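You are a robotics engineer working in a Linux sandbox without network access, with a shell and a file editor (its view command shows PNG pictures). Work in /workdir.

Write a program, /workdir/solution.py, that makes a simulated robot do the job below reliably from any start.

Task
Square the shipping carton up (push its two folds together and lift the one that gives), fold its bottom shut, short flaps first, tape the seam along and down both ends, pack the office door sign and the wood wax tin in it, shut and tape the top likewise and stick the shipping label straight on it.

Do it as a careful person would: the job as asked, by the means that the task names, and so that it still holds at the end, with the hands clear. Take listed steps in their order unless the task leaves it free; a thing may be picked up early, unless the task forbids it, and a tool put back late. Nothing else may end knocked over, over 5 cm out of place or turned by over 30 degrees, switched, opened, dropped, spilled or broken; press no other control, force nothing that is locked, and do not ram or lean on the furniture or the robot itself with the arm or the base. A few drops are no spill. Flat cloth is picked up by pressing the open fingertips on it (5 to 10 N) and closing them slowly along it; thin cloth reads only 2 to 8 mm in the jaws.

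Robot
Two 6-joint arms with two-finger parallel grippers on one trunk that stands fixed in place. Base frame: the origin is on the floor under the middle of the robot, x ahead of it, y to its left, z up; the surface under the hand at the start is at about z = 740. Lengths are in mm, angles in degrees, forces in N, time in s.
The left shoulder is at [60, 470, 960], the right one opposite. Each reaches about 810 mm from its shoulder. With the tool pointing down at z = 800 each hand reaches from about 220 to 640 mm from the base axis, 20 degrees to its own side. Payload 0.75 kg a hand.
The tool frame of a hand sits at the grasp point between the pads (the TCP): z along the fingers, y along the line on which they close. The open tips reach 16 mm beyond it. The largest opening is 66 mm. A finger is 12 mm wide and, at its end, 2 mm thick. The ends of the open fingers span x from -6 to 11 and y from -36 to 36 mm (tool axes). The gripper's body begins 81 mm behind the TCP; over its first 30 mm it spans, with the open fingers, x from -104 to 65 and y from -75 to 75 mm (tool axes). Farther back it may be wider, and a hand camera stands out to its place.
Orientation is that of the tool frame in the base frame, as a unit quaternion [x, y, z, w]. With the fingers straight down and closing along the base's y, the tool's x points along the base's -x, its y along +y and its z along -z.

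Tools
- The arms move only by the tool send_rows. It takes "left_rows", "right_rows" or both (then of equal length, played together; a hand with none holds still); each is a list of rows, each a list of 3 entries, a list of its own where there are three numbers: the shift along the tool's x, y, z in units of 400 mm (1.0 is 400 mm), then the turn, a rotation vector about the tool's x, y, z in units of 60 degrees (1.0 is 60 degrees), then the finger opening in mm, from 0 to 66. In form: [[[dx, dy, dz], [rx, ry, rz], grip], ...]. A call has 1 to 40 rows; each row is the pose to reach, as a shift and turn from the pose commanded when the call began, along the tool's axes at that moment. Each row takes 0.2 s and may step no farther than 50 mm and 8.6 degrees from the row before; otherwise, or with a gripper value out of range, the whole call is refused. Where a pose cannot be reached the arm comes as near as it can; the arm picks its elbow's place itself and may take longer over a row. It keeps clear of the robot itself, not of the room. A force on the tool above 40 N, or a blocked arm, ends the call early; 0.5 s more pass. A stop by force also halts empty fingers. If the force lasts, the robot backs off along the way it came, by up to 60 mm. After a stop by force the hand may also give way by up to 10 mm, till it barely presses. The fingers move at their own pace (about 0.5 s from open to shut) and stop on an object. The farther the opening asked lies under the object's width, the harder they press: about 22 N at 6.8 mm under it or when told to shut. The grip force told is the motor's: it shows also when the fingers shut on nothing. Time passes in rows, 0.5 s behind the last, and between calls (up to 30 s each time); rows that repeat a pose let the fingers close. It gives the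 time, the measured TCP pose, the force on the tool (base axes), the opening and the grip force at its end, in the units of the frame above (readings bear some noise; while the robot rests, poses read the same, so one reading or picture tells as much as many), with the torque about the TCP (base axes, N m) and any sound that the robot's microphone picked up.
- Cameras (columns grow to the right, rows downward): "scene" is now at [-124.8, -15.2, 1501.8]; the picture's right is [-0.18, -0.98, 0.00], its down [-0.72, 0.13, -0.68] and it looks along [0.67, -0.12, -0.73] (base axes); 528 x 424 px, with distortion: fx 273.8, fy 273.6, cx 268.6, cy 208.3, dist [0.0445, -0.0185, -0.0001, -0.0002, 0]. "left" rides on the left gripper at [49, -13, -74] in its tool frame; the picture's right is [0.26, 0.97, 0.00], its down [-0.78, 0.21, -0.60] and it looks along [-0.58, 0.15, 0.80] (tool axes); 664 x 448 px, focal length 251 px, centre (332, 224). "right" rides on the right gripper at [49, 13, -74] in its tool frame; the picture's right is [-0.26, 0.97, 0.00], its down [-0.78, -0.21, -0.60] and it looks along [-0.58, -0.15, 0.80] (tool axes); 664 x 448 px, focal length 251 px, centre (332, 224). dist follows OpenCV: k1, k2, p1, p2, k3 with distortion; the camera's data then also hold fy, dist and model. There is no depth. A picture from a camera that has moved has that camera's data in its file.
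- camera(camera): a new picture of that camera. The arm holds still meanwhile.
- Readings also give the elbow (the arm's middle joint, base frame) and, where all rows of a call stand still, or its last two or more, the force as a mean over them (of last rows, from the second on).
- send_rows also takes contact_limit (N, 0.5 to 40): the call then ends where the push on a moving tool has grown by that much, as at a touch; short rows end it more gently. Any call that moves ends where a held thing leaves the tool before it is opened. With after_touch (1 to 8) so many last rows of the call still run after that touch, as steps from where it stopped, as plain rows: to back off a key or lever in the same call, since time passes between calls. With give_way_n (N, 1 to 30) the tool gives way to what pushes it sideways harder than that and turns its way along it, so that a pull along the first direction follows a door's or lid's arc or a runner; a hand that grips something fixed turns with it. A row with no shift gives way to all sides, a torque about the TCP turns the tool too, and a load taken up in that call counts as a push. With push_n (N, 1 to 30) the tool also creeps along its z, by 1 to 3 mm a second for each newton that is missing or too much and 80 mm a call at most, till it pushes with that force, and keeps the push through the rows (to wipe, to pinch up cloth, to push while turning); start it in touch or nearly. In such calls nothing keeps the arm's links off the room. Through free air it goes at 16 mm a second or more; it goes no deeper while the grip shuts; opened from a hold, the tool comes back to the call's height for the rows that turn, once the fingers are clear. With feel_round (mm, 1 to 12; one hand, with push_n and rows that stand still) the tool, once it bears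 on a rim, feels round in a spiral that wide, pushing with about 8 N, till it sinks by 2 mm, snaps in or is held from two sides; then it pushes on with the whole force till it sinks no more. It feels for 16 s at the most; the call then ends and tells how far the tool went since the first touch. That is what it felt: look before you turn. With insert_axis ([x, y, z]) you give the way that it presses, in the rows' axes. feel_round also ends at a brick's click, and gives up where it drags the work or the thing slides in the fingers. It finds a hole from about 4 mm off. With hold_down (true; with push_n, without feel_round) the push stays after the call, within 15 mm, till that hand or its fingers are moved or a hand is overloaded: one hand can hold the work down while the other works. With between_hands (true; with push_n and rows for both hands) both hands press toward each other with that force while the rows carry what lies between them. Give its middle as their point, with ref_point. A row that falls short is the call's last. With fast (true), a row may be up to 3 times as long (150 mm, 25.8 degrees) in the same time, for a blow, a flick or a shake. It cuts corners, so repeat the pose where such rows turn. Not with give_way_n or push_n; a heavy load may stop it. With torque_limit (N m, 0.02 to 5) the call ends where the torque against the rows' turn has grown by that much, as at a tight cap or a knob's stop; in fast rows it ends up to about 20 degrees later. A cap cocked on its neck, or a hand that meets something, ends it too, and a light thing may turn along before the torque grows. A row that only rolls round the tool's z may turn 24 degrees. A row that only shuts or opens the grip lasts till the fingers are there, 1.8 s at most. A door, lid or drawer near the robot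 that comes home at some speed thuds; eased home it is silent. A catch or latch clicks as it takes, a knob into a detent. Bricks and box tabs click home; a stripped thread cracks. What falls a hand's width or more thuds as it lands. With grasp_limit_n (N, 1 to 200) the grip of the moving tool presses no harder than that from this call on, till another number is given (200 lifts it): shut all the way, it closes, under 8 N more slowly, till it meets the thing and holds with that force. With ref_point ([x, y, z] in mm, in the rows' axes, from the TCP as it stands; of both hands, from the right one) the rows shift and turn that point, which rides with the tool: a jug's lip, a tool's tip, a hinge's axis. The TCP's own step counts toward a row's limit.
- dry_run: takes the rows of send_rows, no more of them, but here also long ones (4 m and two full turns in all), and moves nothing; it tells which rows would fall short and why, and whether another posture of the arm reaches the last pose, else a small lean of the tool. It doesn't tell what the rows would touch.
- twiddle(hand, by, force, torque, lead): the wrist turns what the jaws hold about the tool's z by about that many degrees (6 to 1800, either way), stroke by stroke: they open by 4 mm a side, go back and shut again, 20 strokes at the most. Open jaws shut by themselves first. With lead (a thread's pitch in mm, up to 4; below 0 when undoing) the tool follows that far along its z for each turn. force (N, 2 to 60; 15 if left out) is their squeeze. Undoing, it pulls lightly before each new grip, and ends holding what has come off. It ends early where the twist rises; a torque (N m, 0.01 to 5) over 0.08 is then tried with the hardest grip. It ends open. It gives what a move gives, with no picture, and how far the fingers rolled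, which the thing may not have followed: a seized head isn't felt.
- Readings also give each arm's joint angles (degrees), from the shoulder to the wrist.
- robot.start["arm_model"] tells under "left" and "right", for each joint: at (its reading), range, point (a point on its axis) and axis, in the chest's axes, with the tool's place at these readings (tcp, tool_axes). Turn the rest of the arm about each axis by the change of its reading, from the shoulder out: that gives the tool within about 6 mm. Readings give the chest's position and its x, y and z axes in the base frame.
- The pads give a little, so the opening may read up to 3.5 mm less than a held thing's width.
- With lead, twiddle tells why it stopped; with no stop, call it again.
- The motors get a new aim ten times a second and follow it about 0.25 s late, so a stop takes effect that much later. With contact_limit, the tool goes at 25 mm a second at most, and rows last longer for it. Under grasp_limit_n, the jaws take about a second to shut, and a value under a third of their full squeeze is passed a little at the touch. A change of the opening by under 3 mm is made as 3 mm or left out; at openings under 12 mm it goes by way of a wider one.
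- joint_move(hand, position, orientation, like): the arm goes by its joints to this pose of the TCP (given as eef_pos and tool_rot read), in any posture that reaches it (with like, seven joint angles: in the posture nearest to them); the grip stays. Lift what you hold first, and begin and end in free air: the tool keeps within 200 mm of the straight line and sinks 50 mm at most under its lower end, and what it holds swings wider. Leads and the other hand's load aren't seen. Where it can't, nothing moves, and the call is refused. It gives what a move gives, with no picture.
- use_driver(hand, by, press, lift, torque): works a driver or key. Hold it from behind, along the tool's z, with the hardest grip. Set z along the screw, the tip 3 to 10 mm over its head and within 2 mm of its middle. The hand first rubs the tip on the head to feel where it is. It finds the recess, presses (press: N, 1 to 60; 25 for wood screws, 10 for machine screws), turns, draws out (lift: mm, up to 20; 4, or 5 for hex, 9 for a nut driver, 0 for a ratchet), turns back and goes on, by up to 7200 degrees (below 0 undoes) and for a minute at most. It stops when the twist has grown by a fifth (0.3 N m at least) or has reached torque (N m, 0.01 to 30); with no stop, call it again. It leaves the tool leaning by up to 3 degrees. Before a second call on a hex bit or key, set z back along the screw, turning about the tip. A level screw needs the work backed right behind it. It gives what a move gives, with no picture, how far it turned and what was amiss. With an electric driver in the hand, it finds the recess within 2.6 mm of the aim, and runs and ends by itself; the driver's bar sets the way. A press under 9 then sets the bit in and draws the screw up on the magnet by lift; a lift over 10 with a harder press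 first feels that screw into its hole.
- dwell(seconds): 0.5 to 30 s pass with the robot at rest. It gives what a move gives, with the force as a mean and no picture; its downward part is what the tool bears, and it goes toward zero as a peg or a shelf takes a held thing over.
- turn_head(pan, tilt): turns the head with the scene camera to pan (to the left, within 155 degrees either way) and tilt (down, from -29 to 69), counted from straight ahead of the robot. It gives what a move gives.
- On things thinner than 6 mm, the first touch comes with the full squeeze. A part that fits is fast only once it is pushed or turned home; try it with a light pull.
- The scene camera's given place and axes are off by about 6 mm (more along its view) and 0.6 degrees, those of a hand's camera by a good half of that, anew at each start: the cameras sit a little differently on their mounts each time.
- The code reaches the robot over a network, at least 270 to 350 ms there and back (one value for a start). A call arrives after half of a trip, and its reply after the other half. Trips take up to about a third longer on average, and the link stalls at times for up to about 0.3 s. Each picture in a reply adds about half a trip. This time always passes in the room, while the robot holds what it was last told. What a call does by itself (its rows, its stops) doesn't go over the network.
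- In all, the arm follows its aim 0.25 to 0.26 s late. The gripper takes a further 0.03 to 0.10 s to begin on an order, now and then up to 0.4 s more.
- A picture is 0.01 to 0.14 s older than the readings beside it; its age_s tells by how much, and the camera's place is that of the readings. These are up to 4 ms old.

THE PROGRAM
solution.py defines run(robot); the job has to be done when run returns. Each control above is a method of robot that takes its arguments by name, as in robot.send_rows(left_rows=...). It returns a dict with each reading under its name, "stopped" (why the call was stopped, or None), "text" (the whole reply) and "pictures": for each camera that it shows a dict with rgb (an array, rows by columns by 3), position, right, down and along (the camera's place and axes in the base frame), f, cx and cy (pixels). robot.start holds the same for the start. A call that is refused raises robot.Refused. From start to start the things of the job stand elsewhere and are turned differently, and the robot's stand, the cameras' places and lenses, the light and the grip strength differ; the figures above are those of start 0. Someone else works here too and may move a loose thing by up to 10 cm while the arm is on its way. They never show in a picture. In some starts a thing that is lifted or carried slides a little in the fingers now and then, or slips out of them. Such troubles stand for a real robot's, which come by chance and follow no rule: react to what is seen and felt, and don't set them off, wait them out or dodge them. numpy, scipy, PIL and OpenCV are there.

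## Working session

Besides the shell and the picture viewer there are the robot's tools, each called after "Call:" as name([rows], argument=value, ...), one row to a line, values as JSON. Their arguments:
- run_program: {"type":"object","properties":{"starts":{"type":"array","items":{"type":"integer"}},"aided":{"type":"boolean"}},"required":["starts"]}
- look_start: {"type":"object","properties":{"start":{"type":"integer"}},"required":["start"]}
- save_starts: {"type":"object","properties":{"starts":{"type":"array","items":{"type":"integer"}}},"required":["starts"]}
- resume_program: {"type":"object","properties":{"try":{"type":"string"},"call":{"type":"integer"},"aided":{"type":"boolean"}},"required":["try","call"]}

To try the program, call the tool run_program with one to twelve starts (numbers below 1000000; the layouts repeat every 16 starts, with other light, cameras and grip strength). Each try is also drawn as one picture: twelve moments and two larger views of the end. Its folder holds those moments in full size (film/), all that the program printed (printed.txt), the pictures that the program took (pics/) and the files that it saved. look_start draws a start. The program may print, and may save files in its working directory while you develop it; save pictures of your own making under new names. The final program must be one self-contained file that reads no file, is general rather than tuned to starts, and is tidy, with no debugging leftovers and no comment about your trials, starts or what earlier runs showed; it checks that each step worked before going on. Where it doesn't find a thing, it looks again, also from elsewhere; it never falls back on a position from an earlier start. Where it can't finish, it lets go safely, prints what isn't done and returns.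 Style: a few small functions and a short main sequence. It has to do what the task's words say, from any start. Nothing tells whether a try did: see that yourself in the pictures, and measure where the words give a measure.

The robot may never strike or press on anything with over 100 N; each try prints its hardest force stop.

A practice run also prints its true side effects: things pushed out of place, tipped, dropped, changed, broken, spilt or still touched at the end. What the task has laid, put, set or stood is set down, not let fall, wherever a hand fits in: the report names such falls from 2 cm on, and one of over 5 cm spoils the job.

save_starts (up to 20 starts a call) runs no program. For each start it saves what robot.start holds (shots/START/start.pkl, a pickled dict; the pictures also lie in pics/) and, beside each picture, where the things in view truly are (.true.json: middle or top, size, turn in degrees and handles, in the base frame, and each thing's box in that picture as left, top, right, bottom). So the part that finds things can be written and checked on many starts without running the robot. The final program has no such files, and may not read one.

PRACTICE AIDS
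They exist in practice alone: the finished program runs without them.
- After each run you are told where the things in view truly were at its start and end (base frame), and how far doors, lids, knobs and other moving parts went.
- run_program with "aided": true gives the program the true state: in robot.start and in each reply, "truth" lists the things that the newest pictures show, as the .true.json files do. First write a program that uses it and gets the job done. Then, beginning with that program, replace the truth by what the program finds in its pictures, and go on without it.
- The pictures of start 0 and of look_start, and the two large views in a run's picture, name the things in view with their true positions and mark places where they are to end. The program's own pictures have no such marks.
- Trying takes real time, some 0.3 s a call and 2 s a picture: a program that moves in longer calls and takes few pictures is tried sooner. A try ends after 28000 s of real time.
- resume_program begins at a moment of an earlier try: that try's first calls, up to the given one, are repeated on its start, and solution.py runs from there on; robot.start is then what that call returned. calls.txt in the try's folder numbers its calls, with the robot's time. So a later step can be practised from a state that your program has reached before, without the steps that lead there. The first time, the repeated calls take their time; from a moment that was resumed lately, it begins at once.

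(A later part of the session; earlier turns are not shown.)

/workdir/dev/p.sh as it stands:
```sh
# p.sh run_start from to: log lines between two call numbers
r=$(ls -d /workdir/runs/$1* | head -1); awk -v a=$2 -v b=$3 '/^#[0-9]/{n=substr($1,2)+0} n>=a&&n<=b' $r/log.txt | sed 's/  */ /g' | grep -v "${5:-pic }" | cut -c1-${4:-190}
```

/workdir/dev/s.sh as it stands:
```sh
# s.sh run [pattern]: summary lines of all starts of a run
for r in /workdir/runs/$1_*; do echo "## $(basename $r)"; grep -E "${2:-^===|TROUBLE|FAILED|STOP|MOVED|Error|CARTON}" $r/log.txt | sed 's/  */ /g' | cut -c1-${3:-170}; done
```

```bash
cd /workdir/dev; sh s.sh 067 '^===|TROUBLE|FAILED|STOP|MOVED|Error|CARTON|depth' 150 | grep -v "=== [01]"
```

```text
## 067_start0
=== 2 make room #47 111s
=== 3 open the carton #85 172s
 CARTON lying 0.97 [495 -171 -121 1] 
 CARTON lying 0.83 [389 -49 -119 2] 
 CARTON lying 0.75 [348 -33 -114 2] 
 CARTON lying 0.75 [348 -33 -114 2] 
 CARTON lying 0.88 [349 -17 -98 2] 
 CARTON lying 0.90 [346 -21 -96 2] 
#140 290s touch_table L[334 116 754] e[-1 -2 7] F[1 -1 2] w0 STOP row 2 (left hand): the force on the tool changed by as much lw=2
#141 292s touch_table R[291 -303 764] e[-1 -1 0] F[0 0 5] w33 STOP row 2 (right hand): the force on the tool changed by as muc lw=2
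 CARTON lying 0.87 [342 -45 -94 82] err [-6 -3 0] C[348 -42 742] y-94 t0
 CARTON inverted 0.88 [352 -89 -41 74 -1 1 1 -1] err [-5 -6 -1] C[420 -39 866] y140 t90 lw=74
=== 4 square it up #171 368s
 CARTON inverted 0.88 [352 -89 -41 74 -1 1 1 -1] err [-5 -6 -1] C[420 -39 866] y140 t90 lw=74
 CARTON inverted 0.87 [335 -83 -40 87 -2 3 0 -1] err [-4 -6 0] Bbf=-1 C[390 -20 866] y140 t90 lbf=1 lw=87
=== 5 shut and tape the bottom #186 411s
 CARTON inverted 0.86 [334 -82 -40 86 -3 1 0 -1] err [-4 -5 0] Bbf=-1 C[390 -20 866] y140 t90 lbf=1 lw=87
 CARTON inverted 0.87 [334 -82 -40 86 -3 1 0 -1] err [-4 -5 0] Bbf=-1 C[390 -20 866] y140 t90 lbf=1 lw=87
 CARTON inverted 0.88 [344 -71 -53 94 -31 2 -10 -3] err [-6 -7 -1] Bbf=-32 C[408 -13 866] y128 t90 lbf=1 lw=94
 depth [array([-86.8, -1.4, -60.8]), array([ 86.4, -0.4, -49.6])]
 CARTON inverted 0.83 [341 -65 -54 90 -10 90 -10 94] err [-6 -6 0] Bbf=-32 C[408 -13 866] y126 t90 lbf=93 lw=91
 CARTON inverted 0.65 [314 -65 -39 87 90 90 90 90] err [-6 -4 0] Bbf=-24 Btf=2 C[368 -1 866] y141 t90 fbf=2 lbf=92 lw=90 rbf=95
#276 656s return_gun R[359 -544 782] e[2 -2 5] F[0 1 12] w22 STOP row 5 (right hand): the force on the tool passed its limit Btf=2 C[303 -204 946] y11
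*** TROUBLE stopped in row 5 (right hand): the force on the tool passed its limit at 48 N (the readings are from after the stop); the commanded pose i
*** TROUBLE it found no way there; nothing moved
*** FAILED
=== end 5 #283 668s
## 067_start13
=== 2 make room #46 109s
*** TROUBLE the door sign was missed
=== 3 open the carton #100 201s
 CARTON lying 0.93 [472 -148 -76 2] err [2 -1 -1] C[469 -147 742] y-75 t0
 CARTON lying 0.94 [454 -93 -75 2] err [2 0 0] C[452 -92 742] y-75 t0
#119 242s touch_table L[395 33 753] e[0 0 10] F[0 -2 3] w0 STOP row 2 (left hand): the force on the tool changed by as much C[452 -92 742] y-75 t0 lw=
#120 244s touch_table R[504 -374 765] e[4 0 9] F[-1 -1 4] w33 STOP row 1 (right hand): the force on the tool changed by as muc C[452 -92 742] y-75 t0 
 CARTON lying 0.90 [466 -117 -75 84] err [3 0 -1] C[462 -117 742] y-74 t0
 CARTON inverted 0.84 [430 -86 -40 75 -5 0 2 1] err [5 0 0] Bbf=-2 C[488 -41 866] y140 t90
=== 4 square it up #150 323s
 CARTON inverted 0.85 [430 -86 -40 75 -5 0 2 1] err [5 0 0] Bbf=-2 C[488 -41 866] y140 t90
 CARTON inverted 0.89 [404 -98 -39 88 -4 0 -1 -1] err [5 -1 0] Bbf=-3 C[449 -39 866] y141 t90
=== 5 shut and tape the bottom #165 367s
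 CARTON inverted 0.86 [404 -99 -39 89 -4 0 -1 -1] err [6 -2 0] Bbf=-3 C[449 -39 866] y141 t90
 CARTON inverted 0.88 [404 -99 -39 88 -4 0 -1 -1] err [5 -2 0] Bbf=-3 C[449 -39 866] y141 t90
 CARTON inverted 0.85 [411 -79 -53 94 -34 -1 -10 1] err [2 -1 0] Bbf=-34 C[467 -27 866] y127 t90 rbf=1
#186 435s fold_short_flaps L[364 -27 964] e[0 -1 4] F[-1 -1 4] w0 R[481 -165 931] e[-1 2 4] F[0 -3 0] w0 STOP row 22 (left hand): the force on the too
*** TROUBLE stopped in row 22 (left hand): the force on the tool passed its limit at 44 N (the readings are from after the stop); the commanded pose i
 CARTON inverted 0.81 [390 -57 -71 95 9 8 -14 2] Bbf=-33 C[458 -25 866] y108 t90 lbf=10 lw=96 rbf=22
 CARTON inverted 0.82 [391 -56 -72 95 10 8 -12 2] Bbf=-33 C[458 -25 866] y108 t90 lbf=10 lw=96 rbf=22
 CARTON inverted 0.75 [408 -40 -73 89 -25 7 -15 0] Bbf=-38 C[479 -18 866] y108 t90 lbf=10 rbf=22
#213 505s fold_short_flaps L[407 40 948] e[0 -1 0] F[-1 1 1] w0 R[456 -135 930] e[0 1 5] F[-2 -3 4] w0 STOP row 22 (left hand): the force on the tool 
*** TROUBLE stopped in row 22 (left hand): the force on the tool passed its limit at 43 N (the readings are from after the stop); the commanded pose i
*** FAILED
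=== end 5 #221 522s
## 067_start15
=== 2 make room #39 82s
=== 3 open the carton #77 142s
 CARTON lying 0.94 [338 -138 -80 2] err [-6 4 0] C[342 -142 742] y-80 t0
 CARTON lying 0.85 [323 -110 -84 2] err [-6 4 0] C[328 -114 742] y-84 t0
#94 178s touch_table L[283 20 751] e[-2 -4 13] F[0 -1 2] w0 STOP row 2 (left hand): the force on the tool changed by as much C[328 -114 742] y-84 t0 l
#95 180s touch_table R[327 -397 766] e[0 -1 0] F[1 0 3] w33 STOP row 2 (right hand): the force on the tool changed by as muc C[328 -114 742] y-84 t0 l
#100 196s square_up R[334 -258 919] e[0 0 0] F[-2 -5 6] w30 STOP row 12 (right hand): the force on the tool passed its limit Bbf=-1 C[339 -93 802] y-8
#106 219s square_up R[309 -259 983] e[0 0 0] F[-1 0 -3] w23 STOP row 2 (right hand): the held thing left the tool; the comma Bbf=-1 C[318 -104 817] y-
 CARTON lying 0.70 [303 -111 -88 2] err [-6 5 0] C[308 -115 742] y-88 t0
 CARTON lying 0.70 [303 -111 -88 2] err [-6 5 0] C[308 -115 742] y-88 t0
#116 239s touch_table L[270 23 751] e[-4 -2 12] F[-1 0 1] w0 STOP row 2 (left hand): the force on the tool changed by as much C[308 -115 742] y-88 t0 
#117 241s touch_table R[288 -395 766] e[0 1 0] F[-1 0 7] w33 STOP row 2 (right hand): the force on the tool changed by as muc C[308 -115 742] y-88 t0 
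#120 248s square_up R[284 -354 811] e[3 2 0] F[0 0 0] w32 STOP row 5 (right hand): the held thing left the tool; the comma C[309 -120 759] y-88 t9 lw=
#122 254s square_up R[304 -306 900] e[3 2 1] F[1 -2 3] w28 STOP row 3 (right hand): the force on the tool passed its limit C[316 -103 790] y-84 t26 lw
#127 277s square_up R[280 -257 925] e[3 2 1] F[0 0 -1] w22 STOP row 7 (right hand): the held thing left the tool; the comma C[304 -59 797] y-87 t30 lw
 CARTON lying 0.64 [295 -70 -89 3] err [-7 5 0] C[302 -75 742] y-89 t0
 CARTON lying 0.64 [295 -70 -89 3] err [-7 5 0] C[302 -75 742] y-89 t0
#138 298s touch_table L[267 65 751] e[-1 -1 7] F[2 -2 2] w0 STOP row 2 (left hand): the force on the tool changed by as much C[302 -75 742] y-89 t0 lw
#139 300s touch_table R[274 -356 766] e[0 -1 0] F[-1 0 6] w34 STOP row 2 (right hand): the force on the tool changed by as muc C[302 -75 742] y-89 t0 
#143 311s square_up L[280 57 749] e[2 -5 7] F[-1 2 3] w0 R[281 -305 872] e[0 0 0] F[1 0 2] w30 STOP row 12 (right hand): the force on the tool passed 
 CARTON lying 0.66 [303 -39 -88 2] err [-4 4 -1] C[308 -43 742] y-87 t0
 CARTON lying 0.66 [303 -39 -88 2] err [-4 4 -1] C[308 -43 742] y-87 t0
#160 355s touch_table L[273 98 750] e[0 1 6] F[2 -2 2] w0 STOP row 2 (left hand): the force on the tool changed by as much C[308 -43 742] y-87 t0 ftf=
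#161 357s touch_table R[289 -324 766] e[-1 0 0] F[-3 -3 5] w34 STOP row 2 (right hand): the force on the tool changed by as muc C[308 -43 742] y-87 t0
#162 360s square_up L[280 83 751] e[1 -3 6] F[1 0 -1] w0 R[283 -299 769] e[-2 1 0] F[1 1 1] w34 STOP row 9 (left hand): the force on the tool passed i
 CARTON lying 0.66 [302 -43 -87 3] err [-6 5 0] C[307 -47 742] y-87 t0
 CARTON lying 0.66 [302 -43 -87 3] err [-6 5 0] C[307 -47 742] y-87 t0
#182 412s touch_table L[272 91 751] e[2 -2 12] F[-1 -1 1] w0 STOP row 2 (left hand): the force on the tool changed by as much C[307 -47 742] y-87 t0 f
#183 414s touch_table R[290 -328 765] e[1 0 1] F[-2 -2 5] w34 STOP row 2 (right hand): the force on the tool changed by as muc C[307 -47 742] y-87 t0 
#187 426s square_up L[285 84 749] e[5 -8 12] F[0 0 0] w0 R[300 -276 874] e[2 1 1] F[0 1 1] w30 STOP row 12 (right hand): the force on the tool passed 
 CARTON lying 0.70 [307 -14 -85 2] err [-5 4 0] C[312 -18 742] y-85 t0
 CARTON lying 0.70 [307 -14 -85 2] err [-5 4 0] C[312 -18 742] y-85 t0
#204 472s touch_table L[271 120 751] e[0 0 7] F[1 -2 2] w0 STOP row 2 (left hand): the force on the tool changed by as much C[312 -18 742] y-85 t0 lw=
#205 474s touch_table R[305 -300 765] e[1 1 3] F[0 0 2] w34 STOP row 2 (right hand): the force on the tool changed by as muc C[312 -18 742] y-85 t0 lw
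#206 476s square_up L[273 114 751] e[0 -4 7] F[1 -1 0] w0 R[303 -281 771] e[3 3 3] F[0 0 0] w34 STOP row 8 (left hand): the force on the tool passed i
 CARTON lying 0.72 [307 -18 -85 2] err [-5 4 0] C[312 -22 742] y-85 t0
 CARTON lying 0.72 [307 -18 -85 2] err [-5 4 0] C[312 -22 742] y-85 t0
#226 530s touch_table L[269 117 751] e[-1 1 6] F[-1 0 3] w0 STOP row 2 (left hand): the force on the tool changed by as much C[312 -22 742] y-85 t0 lw
#227 532s touch_table R[307 -305 765] e[1 0 1] F[0 -1 2] w34 STOP row 2 (right hand): the force on the tool changed by as muc C[312 -22 742] y-85 t0 l
#228 534s square_up L[271 113 751] e[2 -5 5] F[0 0 0] w0 R[305 -289 769] e[3 2 1] F[-1 1 1] w34 STOP row 7 (left hand): the force on the tool passed i
*** TROUBLE the carton does not stand up
 CARTON lying 0.75 [307 -23 -84 2] err [-4 4 0] C[312 -27 742] y-84 t0
 CARTON lying 0.75 [307 -23 -84 2] err [-4 4 0] C[312 -27 742] y-84 t0
#252 596s touch_table L[272 109 751] e[3 -2 11] F[1 -1 2] w0 STOP row 2 (left hand): the force on the tool changed by as much C[312 -27 742] y-84 t0 l
#253 598s touch_table R[307 -309 765] e[-1 0 0] F[1 0 1] w34 STOP row 2 (right hand): the force on the tool changed by as muc C[312 -27 742] y-84 t0 l
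#254 601s square_up L[280 92 753] e[5 -6 10] F[0 -1 0] w0 R[301 -284 768] e[1 0 -1] F[1 -1 -1] w34 STOP row 10 (left hand): the force on the tool pass
#258 612s square_up R[318 -225 899] e[0 0 0] F[1 0 3] w24 STOP row 3 (right hand): the force on the tool passed its limit C[320 -11 788] y-80 t25 lw=2
 CARTON lying 0.67 [304 76 -85 2] err [-4 4 0] C[308 72 742] y-85 t0
 CARTON lying 0.67 [304 76 -85 2] err [-4 4 0] C[308 72 742] y-85 t0
 CARTON lying 0.81 [317 -100 -85 2] err [-5 5 0] C[321 -105 742] y-85 t0
#286 680s touch_table L[279 34 752] e[-1 0 11] F[0 -1 3] w0 STOP row 2 (left hand): the force on the tool changed by as much C[321 -105 742] y-85 t0 l
#287 682s touch_table R[317 -384 766] e[3 2 3] F[-1 0 3] w33 STOP row 2 (right hand): the force on the tool changed by as muc C[321 -105 742] y-85 t0 
 CARTON lying 0.82 [326 -111 -83 83] err [-3 4 0] C[329 -114 742] y-83 t0
 CARTON inverted 0.91 [351 -101 -41 73 -2 2 0 0] err [-3 3 0] Bbf=-1 C[418 -62 866] y139 t90 lw=74
=== 4 square it up #318 759s
 CARTON inverted 0.92 [350 -101 -41 73 -2 1 0 0] err [-4 3 0] Bbf=-1 C[418 -62 866] y139 t90 lw=74
 CARTON inverted 0.95 [337 -90 -39 88 -2 -1 -1 1] err [-2 3 0] Bbf=-2 C[390 -35 866] y141 t90 lw=88
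=== 5 shut and tape the bottom #333 802s
 CARTON inverted 0.95 [337 -90 -39 87 -2 0 -1 1] err [-3 3 0] Bbf=-2 C[390 -35 866] y141 t90 lw=88
 CARTON inverted 0.95 [337 -90 -39 87 -2 0 -1 1] err [-3 3 0] Bbf=-2 C[390 -35 866] y141 t90 lw=88
 CARTON inverted 0.90 [347 -79 -52 93 -31 0 -10 1] err [-4 3 0] Bbf=-31 C[408 -31 866] y128 t90 lw=94 rbf=1
 depth [array([-83.8, -4.1, -55.2]), array([ 83.7, -0.9, -47.2])]
 CARTON inverted 0.85 [344 -73 -54 90 -30 90 -10 87] err [-4 4 0] Bbf=-30 C[409 -30 866] y126 t90 lbf=94 lw=91
 CARTON inverted 0.75 [337 -70 -43 86 90 90 94 90] err [-2 5 0] Bbf=-23 C[393 -21 866] y137 t90 fbf=3 lbf=94 lw=87 rbf=90
 CARTON inverted 0.61 [297 57 -1 87 90 90 90 90] C[302 135 866] y-178 t90 fbf=47 lbf=93 rbf=90
 CARTON inverted 0.60 [297 57 -1 87 90 90 90 90] C[302 135 866] y-178 t90 fbf=47 lbf=93 rbf=90
=== 6 turn the carton over #425 1051s
 CARTON upright 0.65 [301 56 -1 90 -1 4 -1 0] C[302 135 866] y-178 t90 fbf=47 lbf=93 rbf=90
 CARTON upright 0.65 [301 56 -1 90 -1 4 -1 0] C[302 135 866] y-178 t90 fbf=47 lbf=93 rbf=90
=== 7 spread its top flaps #426 1051s
 CARTON upright 0.66 [302 57 -1 90 -1 5 -1 0] C[302 135 866] y-178 t90 fbf=47
 CARTON upright 0.66 [302 57 -1 90 -1 5 -1 0] C[302 135 866] y-178 t90 fbf=47
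#433 1070s spread_flaps L[341 169 924] e[-9 -10 -10] F[-2 3 2] w10 R[351 -111 875] e[-9 9 -2] F[-4 -4 -1] w0 STOP row 15 (left hand): the force on the
*** TROUBLE stopped in row 15 (left hand): the force on the tool passed its limit at 46 N (the readings are from after the stop); the commanded pose i
 CARTON upright 0.69 [294 48 -4 89 4 2 -1 0] C[302 126 866] y179 t90 fbf=47
 CARTON upright 0.69 [294 48 -4 89 4 2 -1 0] C[302 126 866] y179 t90 fbf=47
*** TROUBLE the carton has been moved
*** FAILED
=== end 7 #451 1116s
## 067_start8
=== 2 make room #44 102s
=== 3 open the carton #82 159s
 CARTON lying 0.87 [405 -91 -72 2] err [4 -4 0] C[401 -87 742] y-72 t0
 CARTON lying 0.81 [352 -87 -85 3] err [1 -3 0] C[351 -84 742] y-85 t0
 CARTON lying 0.75 [369 -87 -91 3] err [2 -3 0] C[367 -84 742] y-91 t0
 CARTON lying 0.75 [369 -87 -91 3] err [2 -3 0] C[367 -84 742] y-91 t0
#113 224s touch_table L[347 50 754] e[0 0 12] F[1 -1 3] w0 STOP row 2 (left hand): the force on the tool changed by as much C[367 -84 742] y-91 t0 lw=
#114 226s touch_table R[336 -371 765] e[-1 1 2] F[0 0 4] w34 STOP row 2 (right hand): the force on the tool changed by as muc C[367 -84 742] y-91 t0 l
 CARTON lying 0.67 [371 -100 -91 83] err [3 -3 0] C[367 -96 742] y-91 t0
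 CARTON lying 0.67 [371 -100 -91 83] err [3 -3 0] C[367 -96 742] y-91 t0
 CARTON inverted 0.84 [382 -93 -41 73 -2 0 2 0] err [6 -3 0] C[441 -47 866] y139 t90 lw=74
=== 4 square it up #143 303s
 CARTON inverted 0.84 [382 -93 -41 73 -2 0 2 0] err [6 -3 0] C[441 -47 866] y139 t90 lw=74
 CARTON inverted 0.88 [357 -90 -38 86 -2 2 -1 -1] err [5 -4 1] Bbf=-2 C[403 -28 866] y141 t90 lw=87
=== 5 shut and tape the bottom #158 347s
 CARTON inverted 0.88 [357 -89 -38 86 -2 1 -1 0] err [5 -4 1] Bbf=-2 C[403 -28 866] y141 t90 lw=87
 CARTON inverted 0.88 [356 -89 -38 86 -2 2 -1 0] err [5 -4 1] Bbf=-2 C[403 -28 866] y141 t90 lw=87
 CARTON inverted 0.83 [368 -83 -54 94 -32 1 -11 0] err [3 -4 0] Bbf=-32 C[424 -29 866] y126 t90 lw=95
 depth [array([-87.3, -4.3, -57.2]), array([ 85.7, 0.2, -46.3])]
 CARTON inverted 0.78 [364 -77 -55 89 -10 90 -11 91] err [2 -3 0] Bbf=-32 C[425 -30 866] y125 t90 lbf=92 lw=90
 CARTON inverted 0.63 [314 -90 -31 90 90 90 90 90] err [0 -3 1] Bbf=4 Btf=2 C[353 -21 867] y148 t90 fbf=2 lbf=92 lw=91 rbf=94
#230 546s lay_tape R[333 -101 1105] e[0 1 -1] F[3 2 -1] w23 STOP row 18 (right hand): the arm was blocked; the commanded pos Bbf=11 C[282 58 869] y-17
#231 552s lay_tape R[279 -49 1116] e[0 0 0] F[3 1 -1] w24 STOP row 27 (right hand): the arm was blocked; the commanded pos Bbf=27 C[278 67 876] y-177 
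#232 556s lay_tape R[259 -34 1111] e[1 0 0] F[2 0 -1] w23 STOP row 19 (right hand): the arm was blocked; the commanded pos Bbf=33 C[278 67 877] y-177 
#233 562s lay_tape R[211 9 1101] e[0 0 0] F[6 2 -1] w29 STOP row 26 (right hand): the arm was blocked; the commanded pos Bbf=14 C[278 69 878] y-178 t8
#234 566s lay_tape R[200 10 1107] e[1 1 -1] F[5 0 0] w28 STOP row 17 (right hand): the arm was blocked; the commanded pos Bbf=16 C[278 68 879] y-178 t
#235 571s lay_tape R[181 13 1110] e[0 1 -1] F[5 0 0] w29 STOP row 19 (right hand): the arm was blocked; the commanded pos Bbf=14 C[276 68 883] y-178 t
#236 576s lay_tape R[154 21 1110] e[0 1 0] F[7 1 2] w33 STOP row 19 (right hand): the arm was blocked; the commanded pos Bbf=15 C[273 68 889] y-178 t8
#240 587s lay_tape R[134 43 1028] e[0 1 0] F[6 2 4] w41 STOP row 5 (right hand): the arm was blocked; the commanded pose Bbf=9 C[270 68 893] y-177 t85
*** TROUBLE stopped in row 5 (right hand): the arm was blocked; the commanded pose is now the measured one
 CARTON inverted 0.53 [311 -12 0 89 76 90 46 92] Bbf=-17 C[310 70 866] y179 t90 fbf=47
 CARTON inverted 0.53 [311 -12 0 89 76 90 46 92] Bbf=-17 C[310 70 866] y179 t90 fbf=47
*** TROUBLE the carton is not as it should be
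*** FAILED
=== end 5 #261 639s
```

```bash
cd /workdir/dev; sh p.sh 067_start0 186 232 210; grep -h -o "[fB]tf=-[0-9]*" ../runs/0[5-6]*/log.txt | sort | uniq -c | sort -k2 | awk '{printf "%s:%s ",$2,$1}'
```

```text
 CARTON inverted 0.87 [335 -83 -40 87 -2 3 0 -1] err [-4 -6 0] Bbf=-1 C[390 -20 866] y140 t90 lbf=1 lw=87
=== 5 shut and tape the bottom #186 411s
 CARTON inverted 0.86 [334 -82 -40 86 -3 1 0 -1] err [-4 -5 0] Bbf=-1 C[390 -20 866] y140 t90 lbf=1 lw=87
 CARTON inverted 0.87 [334 -82 -40 86 -3 1 0 -1] err [-4 -5 0] Bbf=-1 C[390 -20 866] y140 t90 lbf=1 lw=87
#189 419s spread_flaps L[294 217 1058] e[-1 5 -10] F[0 3 -2] w0 R[295 -190 1057] e[0 -4 -9] F[-3 -3 -2] w0 Bbf=-1 Btf=1 C[390 -20 866] y140 t90 fbf=-1 ftf=1 lbf=1 lw=87
#190 425s spread_flaps L[348 8 1053] e[-1 4 -13] F[-3 4 -2] w0 R[308 -128 1057] e[1 -3 -8] F[-4 -1 -1] w0 Bbf=-1 Btf=1 C[390 -20 866] y140 t90 fbf=-1 ftf=1 lbf=1 lw=87
#191 426s spread_flaps L[357 -38 1051] e[-4 1 -14] F[-2 5 -1] w0 R[309 -128 1056] e[1 -3 -9] F[-2 -2 -1] w0 Bbf=-1 Btf=1 C[390 -20 866] y140 t90 fbf=-1 ftf=1 lbf=1 lw=87
#193 429s spread_flaps L[364 -38 971] e[-3 3 -11] F[-4 5 -1] w0 R[301 -124 968] e[0 0 -13] F[3 3 0] w0 Bbf=-1 Btf=1 C[390 -20 866] y140 t90 fbf=-1 ftf=1 lbf=1 lw=87
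#194 430s spread_flaps L[366 -42 979] e[-1 -1 -3] F[-2 6 -1] w0 R[302 -126 977] e[0 -2 -5] F[4 3 -1] w0 Bbf=-1 Btf=1 C[390 -20 866] y140 t90 fbf=-1 ftf=1 lbf=1 lw=87
#195 435s spread_flaps L[390 -18 957] e[-29 -32 11] F[-4 -8 10] w0 R[254 -171 957] e[2 5 7] F[6 7 3] w0 Bbf=-63 Btf=-1 C[392 -23 866] y130 t90 fbf=-25 ftf=2 lbf=1 lw=96
#196 439s spread_flaps L[385 -33 1083] e[8 -5 -13] F[4 -5 1] w0 R[291 -137 1096] e[-1 0 -1] F[-3 -2 -2] w0 Bbf=-32 Btf=-1 C[408 -13 866] y128 t90 fbf=-10 ftf=2 lbf=1 lw=94
#197 445s carton L[317 171 1081] e[0 -4 -9] F[1 -2 2] w0 R[241 -429 1074] e[1 2 -2] F[2 0 3] w0 Bbf=-32 C[408 -13 866] y128 t90 fbf=-10 ftf=2 lbf=1 lw=94
#198 451s carton L[255 388 1070] e[2 -1 -3] F[1 0 2] w0 R[228 -489 1068] e[-2 1 -2] F[2 0 1] w0 Bbf=-32 C[408 -13 866] y128 t90 fbf=-10 lbf=1 lw=94
#199 452s carton L[240 429 1068] e[0 -1 -2] F[1 -1 2] w0 R[228 -489 1068] e[-2 1 -2] F[0 0 2] w0 Bbf=-32 C[408 -13 866] y128 t90 lbf=1 lw=94
 CARTON inverted 0.88 [344 -71 -53 94 -31 2 -10 -3] err [-6 -7 -1] Bbf=-32 C[408 -13 866] y128 t90 lbf=1 lw=94
#201 459s fold_short_flaps L[244 274 1057] e[-1 4 -8] F[-2 1 -2] w0 R[384 -264 1054] e[-2 -4 -7] F[-3 -2 -1] w0 Bbf=-32 Btf=-1 C[408 -13 866] y128 t90 fbf=-10 ftf=2 lbf=1 lw=94
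#202 465s fold_short_flaps L[251 114 1052] e[0 4 -8] F[-2 3 -2] w0 R[435 -193 1049] e[0 -4 -9] F[-4 -2 -3] w0 Bbf=-32 Btf=-1 C[408 -13 866] y128 t90 fbf=-10 ftf=2 lbf=1 lw=94
#203 468s fold_short_flaps L[254 52 1049] e[1 4 -10] F[-1 4 -2] w0 R[435 -193 1050] e[0 -3 -9] F[-4 -2 -2] w0 Bbf=-32 Btf=-1 C[408 -13 866] y128 t90 fbf=-10 ftf=2 lbf=1 lw=94
#205 470s fold_short_flaps L[255 49 981] e[1 1 -3] F[2 -1 2] w0 R[436 -191 977] e[1 -1 -7] F[1 0 2] w0 Bbf=-32 Btf=-1 C[408 -13 866] y128 t90 fbf=-10 ftf=2 lbf=1 lw=94
#206 472s fold_short_flaps R[435 -191 976] e[1 -1 -8] F[2 2 1] w0 Bbf=-32 Btf=-1 C[408 -13 866] y128 t90 fbf=-10 ftf=2 lbf=1 lw=94
#207 477s fold_short_flaps L[291 -4 877] e[0 0 -7] F[0 2 1] w0 R[396 -138 890] e[-6 8 5] F[0 3 3] w0 Bbf=-32 C[412 -17 866] y126 t90 fbf=-10 lbf=151 lw=91 rbf=156
 depth [array([-86.8, -1.4, -60.8]), array([ 86.4, -0.4, -49.6])]
#209 490s fold_short_flaps L[286 10 1053] e[4 -2 -15] F[3 -6 2] w0 R[405 -152 1060] e[-2 1 -8] F[-4 -3 -3] w0 Bbf=-32 C[408 -13 866] y126 t90 fbf=-10 lbf=93 lw=91 rbf=95
#210 497s carton L[262 185 1061] e[-2 -3 -8] F[1 -2 1] w0 R[276 -404 1068] e[2 2 -3] F[2 1 2] w0 Bbf=-32 C[408 -13 866] y126 t90 fbf=-10 lbf=93 lw=91 rbf=95
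#211 503s carton L[247 363 1068] e[1 -2 -2] F[2 -1 3] w0 R[230 -489 1067] e[0 1 -3] F[2 1 1] w0 Bbf=-32 C[408 -13 866] y126 t90 fbf=-10 lbf=93 lw=91 rbf=95
#212 506s carton L[239 428 1068] e[-1 -2 -2] F[1 0 2] w0 R[230 -489 1066] e[0 1 -4] F[1 0 1] w0 Bbf=-32 C[408 -13 866] y126 t90 lbf=93 lw=91
 CARTON inverted 0.83 [341 -65 -54 90 -10 90 -10 94] err [-6 -6 0] Bbf=-32 C[408 -13 866] y126 t90 lbf=93 lw=91
#214 511s shut_long_flaps L[386 128 1046] e[-2 5 -13] F[-2 3 -1] w0 R[240 -144 1045] e[1 -4 -9] F[-3 -2 -1] w0 Bbf=-32 C[408 -13 866] y126 t90 fbf=-10 lbf=93 lw=91 rbf=95
#215 513s shut_long_flaps L[445 14 1039] e[2 4 -15] F[-3 4 -2] w0 R[240 -144 1046] e[1 -3 -8] F[-3 -2 -2] w0 Bbf=-32 C[408 -13 866] y126 t90 fbf=-10 lbf=93 lw=91 rbf=95
#217 515s shut_long_flaps L[448 14 962] e[1 6 -14] F[-4 4 -1] w0 R[236 -142 975] e[2 -3 -1] F[0 1 2] w0 Bbf=-32 C[408 -13 866] y126 t90 fbf=-10 lbf=93 lw=91 rbf=95
#218 517s shut_long_flaps L[446 9 967] e[-1 0 -10] F[-4 3 -2] w0 Bbf=-32 C[408 -13 866] y126 t90 fbf=-10 lbf=93 lw=91 rbf=95
 ! left hand out of reach, approached as far as the arm can: row 6 (row 6: joint 6 at its end (1 is at the shoulder); short by 8.0 mm and 1.0 degrees)
#219 519s shut_long_flaps L[430 -4 972] e[89 32 51] F[-1 4 -3] w0 R[255 -125 980] e[-86 -32 58] F[-5 -4 0] w0 Bbf=-16 C[412 -8 866] y129 t90 fbf=-3 lbf=93 lw=87 rbf=95
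 ! left hand out of reach, approached as far as the arm can: row 9 (row 9: joint 6 at its end (1 is at the shoulder); short by 8.0 mm and 1.0 degrees)
#220 521s shut_long_flaps L[413 13 997] e[110 26 58] F[7 -4 0] w43 Bbf=-14 C[402 7 872] y135 t92 fbf=5 lbf=93 lw=87 rbf=95
 ! left hand out of reach, approached as far as the arm can: row 1 (row 1: joint 6 at its end (1 is at the shoulder); short by 9.0 mm and 2.0 degrees)
#221 522s shut_long_flaps L[411 12 997] e[108 25 57] F[7 -3 1] w43 Bbf=-14 C[401 8 872] y135 t92 fbf=7 lbf=93 lw=88 rbf=95
 ! left hand out of reach, approached as far as the arm can: row 1 (row 1: joint 6 at its end (1 is at the shoulder); short by 9.0 mm and 3.0 degrees)
#222 524s shut_long_flaps L[408 10 995] e[105 23 55] F[6 -3 3] w43 Bbf=-14 Btf=2 C[400 8 870] y135 t91 fbf=10 lbf=93 lw=88 rbf=95
#223 526s shut_long_flaps L[395 29 973] e[97 31 70] F[5 -2 4] w43 Bbf=-16 Btf=3 C[390 15 866] y136 t90 fbf=14 lbf=93 lw=92 rbf=95
#224 528s shut_long_flaps R[273 -158 1122] e[-102 5 69] F[-1 -1 -2] w0 Bbf=-24 Btf=2 C[368 -1 866] y141 t90 fbf=2 lbf=92 lw=90 rbf=95
#226 533s shut_long_flaps R[230 -488 1069] e[0 2 -1] F[1 0 2] w0 Bbf=-24 Btf=2 C[368 -1 866] y141 t90 fbf=2 lbf=92 lw=90 rbf=95
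 CARTON inverted 0.65 [314 -65 -39 87 90 90 90 90] err [-6 -4 0] Bbf=-24 Btf=2 C[368 -1 866] y141 t90 fbf=2 lbf=92 lw=90 rbf=95
 SIGHT tape gun scene 0.80 [433 -521 5] None
#229 540s close_in R[324 -521 952] e[-2 0 -1] F[0 0 1] w60 Bbf=-24 C[368 -1 866] y142 t90 fbf=2 lbf=92 lw=90 rbf=95
#230 545s close_in R[385 -539 866] e[-7 2 -7] F[-3 0 0] w60 Bbf=-24 C[368 -1 866] y142 t90 fbf=2 lbf=92 lw=90 rbf=95
 SIGHT tape gun right 0.73 [433 -519 5] err [-9.9 -5.3 0.1]
#232 547s take_gun R[392 -540 799] e[1 0 -2] F[0 0 1] w60 Bbf=-24 C[367 -1 866] y142 t90 fbf=2 lbf=92 lw=90 rbf=95
Btf=-1:43 Btf=-11:2 Btf=-12:2 Btf=-14:1 Btf=-15:1 Btf=-18:2 Btf=-2:14 Btf=-20:4 Btf=-22:121 Btf=-25:1 Btf=-3:48 Btf=-30:1 Btf=-31:1 Btf=-47:1 Btf=-48:1 Btf=-7:4 Btf=-8:3 Btf=-9:1 ftf=-10:17 ftf=-12:126 ftf=-2:1 ftf=-21:1 ftf=-30:2 ftf=-8:1 
```

```bash
cd /workdir/dev; ls ../runs/067_start0/film | head -20; grep -n "pic" ../runs/067_start0/log.txt | tail -22 | awk '{printf "%s %s; ",$1,$3}'
```

```text
00_0s.png
01_53s.png
02_107s.png
03_149s.png
04_205s.png
05_278s.png
06_368s.png
07_411s.png
08_451s.png
09_514s.png
10_575s.png
11_668s.png
104:#134 scene; 107:#136 scene; 125:#156 scene; 129:#159 scene; 141:#171 scene; 144:#172 scene; 148:#175 scene; 159:#186 scene; 162:#187 scene; 164:#188 scene; 169:#192 scene; 177:#200 scene; 182:#204 scene; 191:#213 scene; 195:#216 scene; 209:#227 scene; 211:#228 scene; 215:#231 right; 227:#242 right; 228:#243 scene; 275:#272 right; 276:#273 scene; 
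```

```bash
cd /workdir/dev; sh p.sh 067_start15 93 108 200; echo; sh p.sh 067_start15 160 163 200; echo; sh p.sh 067_start15 286 298 200; echo; sh p.sh 067_start0 276 290 170
```

```text
#93 176s square_up L[283 24 774] e[-1 1 -4] F[-1 0 -1] w0 C[328 -114 742] y-84 t0 lw=2
#94 178s touch_table L[283 20 751] e[-2 -4 13] F[0 -1 2] w0 STOP row 2 (left hand): the force on the tool changed by as much C[328 -114 742] y-84 t0 lw=2
#95 180s touch_table R[327 -397 766] e[0 -1 0] F[1 0 3] w33 STOP row 2 (right hand): the force on the tool changed by as muc C[328 -114 742] y-84 t0 lw=2
#96 183s square_up L[293 1 751] e[9 2 16] F[-4 13 9] w0 R[325 -370 769] e[6 -8 -3] F[3 -9 -2] w35 C[330 -119 742] y-84 t0 lw=2
#97 186s square_up R[325 -362 793] e[8 -13 -3] F[2 -4 -2] w35 C[331 -119 752] y-84 t5 lw=2
#98 188s square_up R[321 -348 826] e[1 -4 -3] F[2 -3 -2] w34 C[330 -119 764] y-84 t12 lw=2
#99 192s square_up L[298 7 749] e[15 -1 13] F[-2 16 11] w0 R[331 -313 896] e[17 -31 0] F[-1 -27 11] w26 C[337 -104 787] y-83 t25 lw=2
#100 196s square_up R[334 -258 919] e[0 0 0] F[-2 -5 6] w30 STOP row 12 (right hand): the force on the tool passed its limit Bbf=-1 C[339 -93 802] y-82 t34 lw=2
#101 198s square_up R[338 -259 917] e[4 -1 -2] F[-2 -9 11] w30 Bbf=-1 C[341 -93 802] y-82 t33 lw=2
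#102 204s square_up L[279 208 969] e[4 -9 13] F[3 -3 -2] w0 Bbf=-1 C[343 -89 801] y-82 t33 lw=2
#103 211s square_up R[309 -130 874] e[11 0 0] F[0 -5 10] w41 Bbf=-1 C[316 49 788] y-82 t25 lw=2
#104 215s square_up R[313 -228 903] e[2 10 -5] F[3 4 3] w33 Bbf=-1 C[319 -57 797] y-81 t30 lw=2
#105 218s square_up R[311 -256 930] e[-2 4 -12] F[0 1 0] w27 Bbf=-1 C[318 -95 806] y-81 t36 lw=2
#106 219s square_up R[309 -259 983] e[0 0 0] F[-1 0 -3] w23 STOP row 2 (right hand): the held thing left the tool; the comma Bbf=-1 C[318 -104 817] y-81 t44 lw=2

#160 355s touch_table L[273 98 750] e[0 1 6] F[2 -2 2] w0 STOP row 2 (left hand): the force on the tool changed by as much C[308 -43 742] y-87 t0 ftf=1 ltf=-1 lw=2
#161 357s touch_table R[289 -324 766] e[-1 0 0] F[-3 -3 5] w34 STOP row 2 (right hand): the force on the tool changed by as muc C[308 -43 742] y-87 t0 ftf=1 ltf=-1 lw=2
#162 360s square_up L[280 83 751] e[1 -3 6] F[1 0 -1] w0 R[283 -299 769] e[-2 1 0] F[1 1 1] w34 STOP row 9 (left hand): the force on the tool passed its limit a C[308 -43 742] y-87 t0 ftf=1 ltf=-1 lw=
#163 363s square_up R[279 -283 796] e[1 -4 -2] F[2 0 -4] w34 C[308 -43 742] y-87 t0 ftf=1 ltf=-1 lw=2

#286 680s touch_table L[279 34 752] e[-1 0 11] F[0 -1 3] w0 STOP row 2 (left hand): the force on the tool changed by as much C[321 -105 742] y-85 t0 lw=2
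#287 682s touch_table R[317 -384 766] e[3 2 3] F[-1 0 3] w33 STOP row 2 (right hand): the force on the tool changed by as muc C[321 -105 742] y-85 t0 lw=2
#288 685s square_up L[286 12 752] e[7 2 14] F[-6 18 15] w0 R[317 -359 772] e[8 -6 0] F[1 -5 -1] w35 C[321 -107 742] y-84 t0 lw=2
#289 688s square_up R[321 -354 798] e[11 -16 -2] F[0 -13 -2] w36 C[322 -106 742] y-84 t0 lw=11
#290 690s square_up R[319 -345 829] e[7 -11 -2] F[0 -9 -2] w36 C[322 -107 742] y-84 t0 lw=24
#291 694s square_up L[288 18 749] e[9 -1 10] F[1 5 2] w0 R[313 -279 898] e[6 -7 -1] F[-2 -7 3] w14 C[324 -104 742] y-84 t0 lw=65
#292 697s square_up R[308 -218 914] e[5 -4 3] F[-3 -2 3] w14 C[325 -105 743] y-84 t1 lw=90
#293 700s square_up R[308 -209 912] e[5 5 2] F[-3 -2 13] w13 C[326 -105 744] y-83 t1 lw=94
#294 706s square_up L[263 212 968] e[2 -7 9] F[2 -1 -1] w0 C[326 -105 742] y-83 t0 lw=93
#295 711s square_up R[298 -119 870] e[5 0 -6] F[-1 0 2] w14 C[329 -113 742] y-83 t0 lw=135
#296 715s square_up R[312 -219 913] e[7 8 2] F[0 1 10] w13 C[329 -114 742] y-83 t0 lw=93
#297 717s square_up R[308 -248 931] e[2 0 -14] F[-1 0 -3] w24 C[329 -114 742] y-83 t0 lw=82
#298 719s square_up R[308 -248 991] e[1 1 -14] F[0 1 -2] w24 C[329 -114 742] y-83 t0 lw=82

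#276 656s return_gun R[359 -544 782] e[2 -2 5] F[0 1 12] w22 STOP row 5 (right hand): the force on the tool passed its limit Btf=2 C[303 -204 946] y111 t151 fbf=2 ftf=2 l
*** TROUBLE stopped in row 5 (right hand): the force on the tool passed its limit at 48 N (the readings are from after the stop); the commanded pose is now the measured o
#277 658s back_off L[333 -15 956] e[-10 -9 -2] F[-2 2 -1] w30 Btf=2 C[303 -204 946] y111 t151 fbf=2 ftf=2 lbf=92 lw=87 rbf=94
#278 660s back_off L[337 4 1014] e[-12 -9 -16] F[0 0 -2] w30 Btf=2 C[303 -204 946] y111 t151 fbf=2 ftf=2 lbf=92 lw=87 rbf=94
 ! right hand out of reach, approached as far as the arm can: row 2 (row 2: the arm would meet the robot's body; short by 8.0 mm and 0.0 degrees)
#279 662s back_off R[348 -544 788] e[17 1 -242] F[2 1 -8] w22 Btf=2 C[303 -205 946] y111 t151 fbf=2 ftf=2 lbf=92 lw=87 rbf=94
*** TROUBLE it found no way there; nothing moved
#281 665s back_off L[338 5 1009] e[1 0 -7] F[-1 0 2] w30 Btf=2 C[303 -205 946] y111 t151 fbf=2 ftf=2 lbf=92 lw=87 rbf=94
#282 666s back_off L[346 20 1020] e[1 -2 -18] F[5 -4 2] w30 Btf=2 C[303 -205 946] y111 t151 fbf=2 ftf=2 lbf=92 lw=87 rbf=94
 ! right hand out of reach, approached as far as the arm can: row 1 (row 1: the arm would meet the robot's body; short by 10.0 mm and 0.0 degrees)
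#283 668s back_off R[347 -544 789] e[42 5 -256] F[1 0 -8] w22 Btf=2 C[303 -205 946] y111 t151 fbf=2 ftf=2 lbf=92 lw=87 rbf=94
*** FAILED
=== end 5 #283 668s
```

```bash
cd /workdir/runs; for r in 06[1-7]_*; do awk -v r=$r '/touch_table R/{k=3; next} k>0&&/square_up/{k--; s=$0; sub(/^#[0-9]* [0-9]*s square_up/,"",s); gsub(/STOP.*comma|STOP.*limit a?/,"STOP",s); gsub(/[a-zA-Z]+f=[-0-9]* /,"",s); gsub(/ w0/,"",s); sub(/C\[[^]]*\] y-?[0-9]*/,"",s); sub(/L\[[^]]*\]/,"L",s); if(k<2) sub(/R\[[^]]*\]/,"",s); o=o" |"s; if(k==0){print substr(r,1,3) substr(r,10),o; o=""}}' $r/log.txt; done | sed 's/  */ /g' | cut -c1-200
```

```text
0640 | L e[0 0 -1] F[0 -1 -2] R[278 -313 759] e[0 0 0] F[2 1 -2] w13 STOP lw=2 | e[0 -6 -1] F[3 1 -2] w14 lw=2 | e[-3 -9 -5] F[0 0 -3] w14 lw=2
0640 | L e[1 -4 3] F[0 -1 0] R[280 -317 759] e[0 0 -1] F[0 2 1] w14 STOP lw=2 | e[1 -2 -4] F[2 0 -3] w14 lw=2 | e[-6 -4 -5] F[-1 0 -3] w14 lw=2
0640 | L e[0 -1 0] F[2 -3 -1] R[296 -308 759] e[0 0 -1] F[0 1 2] w14 STOPlw=2 | e[2 1 -3] F[2 1 -2] w14 lw=2 | e[-4 -3 -8] F[-1 0 -2] w14 lw=2
0640 | L e[1 -5 6] F[-2 5 6] R[314 -312 758] e[0 0 -1] F[-1 -2 2] w12 STOPlw=2 | e[1 1 -4] F[3 0 -3] w14 lw=2 | e[-4 -1 -7] F[-1 -1 -3] w14 lw=2
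0640 | L e[0 -4 6] F[0 1 0] R[335 -308 759] e[0 0 0] F[1 0 0] w14 STOPlw=2 | e[2 -2 -3] F[3 0 -3] w14 lw=2 | e[-4 -4 -6] F[0 0 -3] w14 lw=2
0640 | L e[0 0 -1] F[-1 3 4] R[341 -308 758] e[0 0 -1] F[0 -3 5] w11 STOPlw=2 | e[1 1 -3] F[3 1 -2] w14 lw=2 | e[-4 -2 -7] F[-1 0 -3] w14 lw=2
0640 | L e[1 0 0] F[-2 4 5] R[339 -296 758] e[4 2 1] F[0 -2 3] w12 STOPlw=2 | e[5 2 -3] F[3 1 -4] w14 lw=2 | e[9 -15 -6] F[2 -12 0] w12 lw=23
06410 | L e[1 -4 4] F[1 -2 3] R[343 -346 760] e[3 0 3] F[2 2 1] w13 STOP lw=2 | e[1 -2 0] F[1 0 -2] w14 lw=2 | e[-3 -6 -2] F[-1 0 -3] w14 lw=2
06410 | L e[1 -4 5] F[0 0 -1] R[354 -352 760] e[0 0 -1] F[-4 -7 10] w12 STOPlw=2 | e[-1 0 -4] F[2 0 -4] w14 lw=2 | e[2 -15 -6] F[0 -9 -2] w13 lw=23
06413 | L e[3 14 8] F[-11 21 16] R[499 -370 760] e[12 -40 4] F[5 -14 4] w13 t0 lw=2 | e[12 -38 -1] F[7 -12 -2] w12 t0 lw=10 | e[6 -24 -3] F[2 -7 -1] w13 t4 lw=14
06415 | L e[0 -4 6] F[0 4 4] R[332 -382 759] e[0 0 0] F[0 -2 3] w11 STOP t0 lw=2 | e[0 0 -4] F[2 -1 -3] w13 t4 lw=2 | e[8 -14 -3] F[3 -11 1] w12 t0 lw=24
0642 | L e[0 -9 8] F[-2 5 6] R[292 -467 759] e[1 0 0] F[1 -1 4] w12 STOP t1 lw=2 | e[1 -1 -4] F[2 -1 -3] w14 t3 lw=2 | e[2 -13 -3] F[-1 -11 1] w13 t1 lw=25
0643 | L e[3 -2 5] F[-2 5 8] R[332 -384 760] e[1 0 0] F[0 -1 2] w13 STOP t1 lw=3 | e[0 -1 -3] F[2 0 -3] w14 t4 lw=3 | e[4 -15 -4] F[2 -10 -1] w13 t0 lw=24
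0646 | L e[12 18 9] F[-8 22 11] R[373 -448 758] e[4 -34 0] F[-6 -23 12] w13 t1 lw=2 | e[8 -32 -4] F[3 -20 0] w12 t1 lw=12 | e[-1 -18 -5] F[-2 -12 -1] w13 t1 lw=24
0660 | L e[7 11 8] F[-5 15 16] R[273 -296 767] e[-7 -3 -1] F[-1 -1 -1] w14 lw=2 | e[4 -14 -3] F[4 -13 -2] w16 lw=12 | e[-4 -10 -4] F[0 -10 0] w15 lw=24
06610 | L e[7 7 14] F[-4 5 4] R[312 -329 771] e[-7 -5 3] F[-2 -2 -2] w14 lw=2 | e[-1 -3 4] F[2 0 -3] w14 lw=2 | e[-8 -5 3] F[0 -1 -2] w14 lw=2
06610 | L e[4 8 12] F[-3 6 4] R[316 -341 770] e[-7 -4 2] F[0 -4 -3] w14 lw=2 | e[3 -14 2] F[1 -11 -2] w15 lw=2 | e[-4 -14 -1] F[-4 -11 -1] w15 lw=2
06613 | L e[6 10 15] F[-7 14 10] R[414 -354 769] e[3 -16 2] F[2 -9 -3] w15 t0 lw=2 | e[10 -28 2] F[4 -13 -2] w16 t4 lw=3 | e[5 -22 1] F[1 -10 -1] w15 t4 lw=15
06615 | L e[5 6 16] F[-5 14 12] R[330 -388 764] e[3 -9 -1] F[2 -7 1] w15 t0 lw=2 | e[9 -20 -3] F[3 -13 -2] w16 t4 lw=2 | e[7 -20 -4] F[1 -14 -1] w16 t9 lw=2
06615 | L e[6 7 14] F[-6 16 14] R[331 -358 764] e[1 -8 -2] F[2 -8 1] w15 t0 lw=2 | e[9 -20 -4] F[4 -14 -2] w16 t4 lw=2 | e[8 -21 -4] F[2 -15 0] w16 t8 lw=2
06615 | L e[6 8 12] F[-5 15 14] R[342 -327 766] e[5 -8 0] F[2 -7 -3] w16 t0 lw=2 | e[11 -20 -3] F[3 -12 -2] w17 t4 lw=2 | e[9 -20 -4] F[2 -12 0] w17 t9 lw=2
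0662 | L e[4 5 16] F[-2 8 4] R[321 -461 772] e[2 -3 5] F[2 -1 -1] w14 t0 lw=2 | e[2 -3 4] F[3 -1 -2] w14 t0 lw=2 | e[0 -3 3] F[1 0 -2] w14 t0 lw=2
0662 | L e[6 8 14] F[-3 14 7] R[306 -466 770] e[2 -9 5] F[1 -8 -2] w15 t0 lw=2 | e[1 -2 5] F[2 -2 -2] w14 t0 lw=2 | e[1 -1 3] F[2 0 -2] w14 t0 lw=2
0662 | L e[7 7 16] F[-6 16 9] R[311 -477 769] e[4 -10 2] F[2 -11 -2] w15 t0 lw=2 | e[6 -18 1] F[1 -15 -2] w15 t0 lw=13 | e[4 -11 1] F[1 -9 0] w15 t0 lw=26
0670 | L e[13 1 10] F[-4 12 11] R[289 -275 770] e[-5 -5 -4] F[0 0 -1] w34 lw=2 | e[3 -18 -9] F[2 -14 -3] w36 lw=2 | e[-2 -19 -12] F[-4 -15 -1] w36 lw=2
06713 | L e[10 5 14] F[-9 15 10] R[500 -346 774] e[14 -27 4] F[6 -10 -2] w36 t0 lw=2 | e[17 -37 2] F[5 -12 -1] w36 t0 lw=14 | e[13 -27 3] F[5 -9 -1] w35 t5 lw=15
06715 | L e[9 2 16] F[-4 13 9] R[325 -370 769] e[6 -8 -3] F[3 -9 -2] w35 t0 lw=2 | e[8 -13 -3] F[2 -4 -2] w35 t5 lw=2 | e[1 -4 -3] F[2 -3 -2] w34 t12 lw=2
06715 | L e[7 3 16] F[-4 15 12] R[286 -369 769] e[3 -4 -3] F[3 -4 -3] w35 t0 lw=2 | e[5 -6 -3] F[3 -5 -3] w35 t6 lw=2 | e[3 2 0] F[0 0 0] w32 STOP t9 lw=2
06715 | L e[10 3 10] F[-2 12 10] R[269 -330 770] e[-3 -4 -3] F[0 -1 0] w34 t0 lw=2 | e[7 -14 -5] F[2 -15 -2] w37 t4 lw=2 | e[2 -17 -8] F[0 -16 -1] w37 t8 lw=2
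06715 | L e[1 -3 6] F[1 0 -1] R[283 -299 769] e[-2 1 0] F[1 1 1] w34 STOP t0 lw=2 | e[1 -4 -2] F[2 0 -4] w34 t0 lw=2 | e[-4 -4 -5] F[-1 -1 -2] w34 t0 lw=2
06715 | L e[12 3 15] F[-4 18 18] R[284 -301 770] e[-2 -4 -3] F[-1 -2 -3] w34 t0 lw=2 | e[11 -17 -6] F[3 -16 -2] w37 t3 lw=2 | e[7 -19 -8] F[-1 -17 -1] w37 t8 lw=2
06715 | L e[0 -4 7] F[1 -1 0] R[303 -281 771] e[3 3 3] F[0 0 0] w34 STOP t0 lw=2 | e[1 -2 -3] F[0 -1 -3] w34 t0 lw=2 | e[0 -1 -3] F[0 0 -2] w34 t0 lw=2
06715 | L e[2 -5 5] F[0 0 0] R[305 -289 769] e[3 2 1] F[-1 1 1] w34 STOP t0 lw=2 | e[2 -2 -3] F[0 0 -3] w34 t0 lw=2 | e[-2 -4 -5] F[-1 0 -2] w34 t0 lw=2
06715 | L e[5 -6 10] F[0 -1 0] R[301 -284 768] e[1 0 -1] F[1 -1 -1] w34 STOP t0 lw=2 | e[6 -10 -6] F[4 -8 -2] w36 t4 lw=2 | e[-4 -5 -7] F[0 -3 -3] w34 t10 lw=2
06715 | L e[7 2 14] F[-6 18 15] R[317 -359 772] e[8 -6 0] F[1 -5 -1] w35 t0 lw=2 | e[11 -16 -2] F[0 -13 -2] w36 t0 lw=11 | e[7 -11 -2] F[0 -9 -2] w36 t0 lw=24
0678 | L e[11 4 16] F[-4 12 9] R[334 -342 771] e[0 -5 -1] F[1 -7 -1] w35 t0 lw=2 | e[9 -19 -4] F[0 -17 -2] w36 t4 lw=2 | e[5 -20 -6] F[-2 -17 -1] w36 t9 lw=2
```

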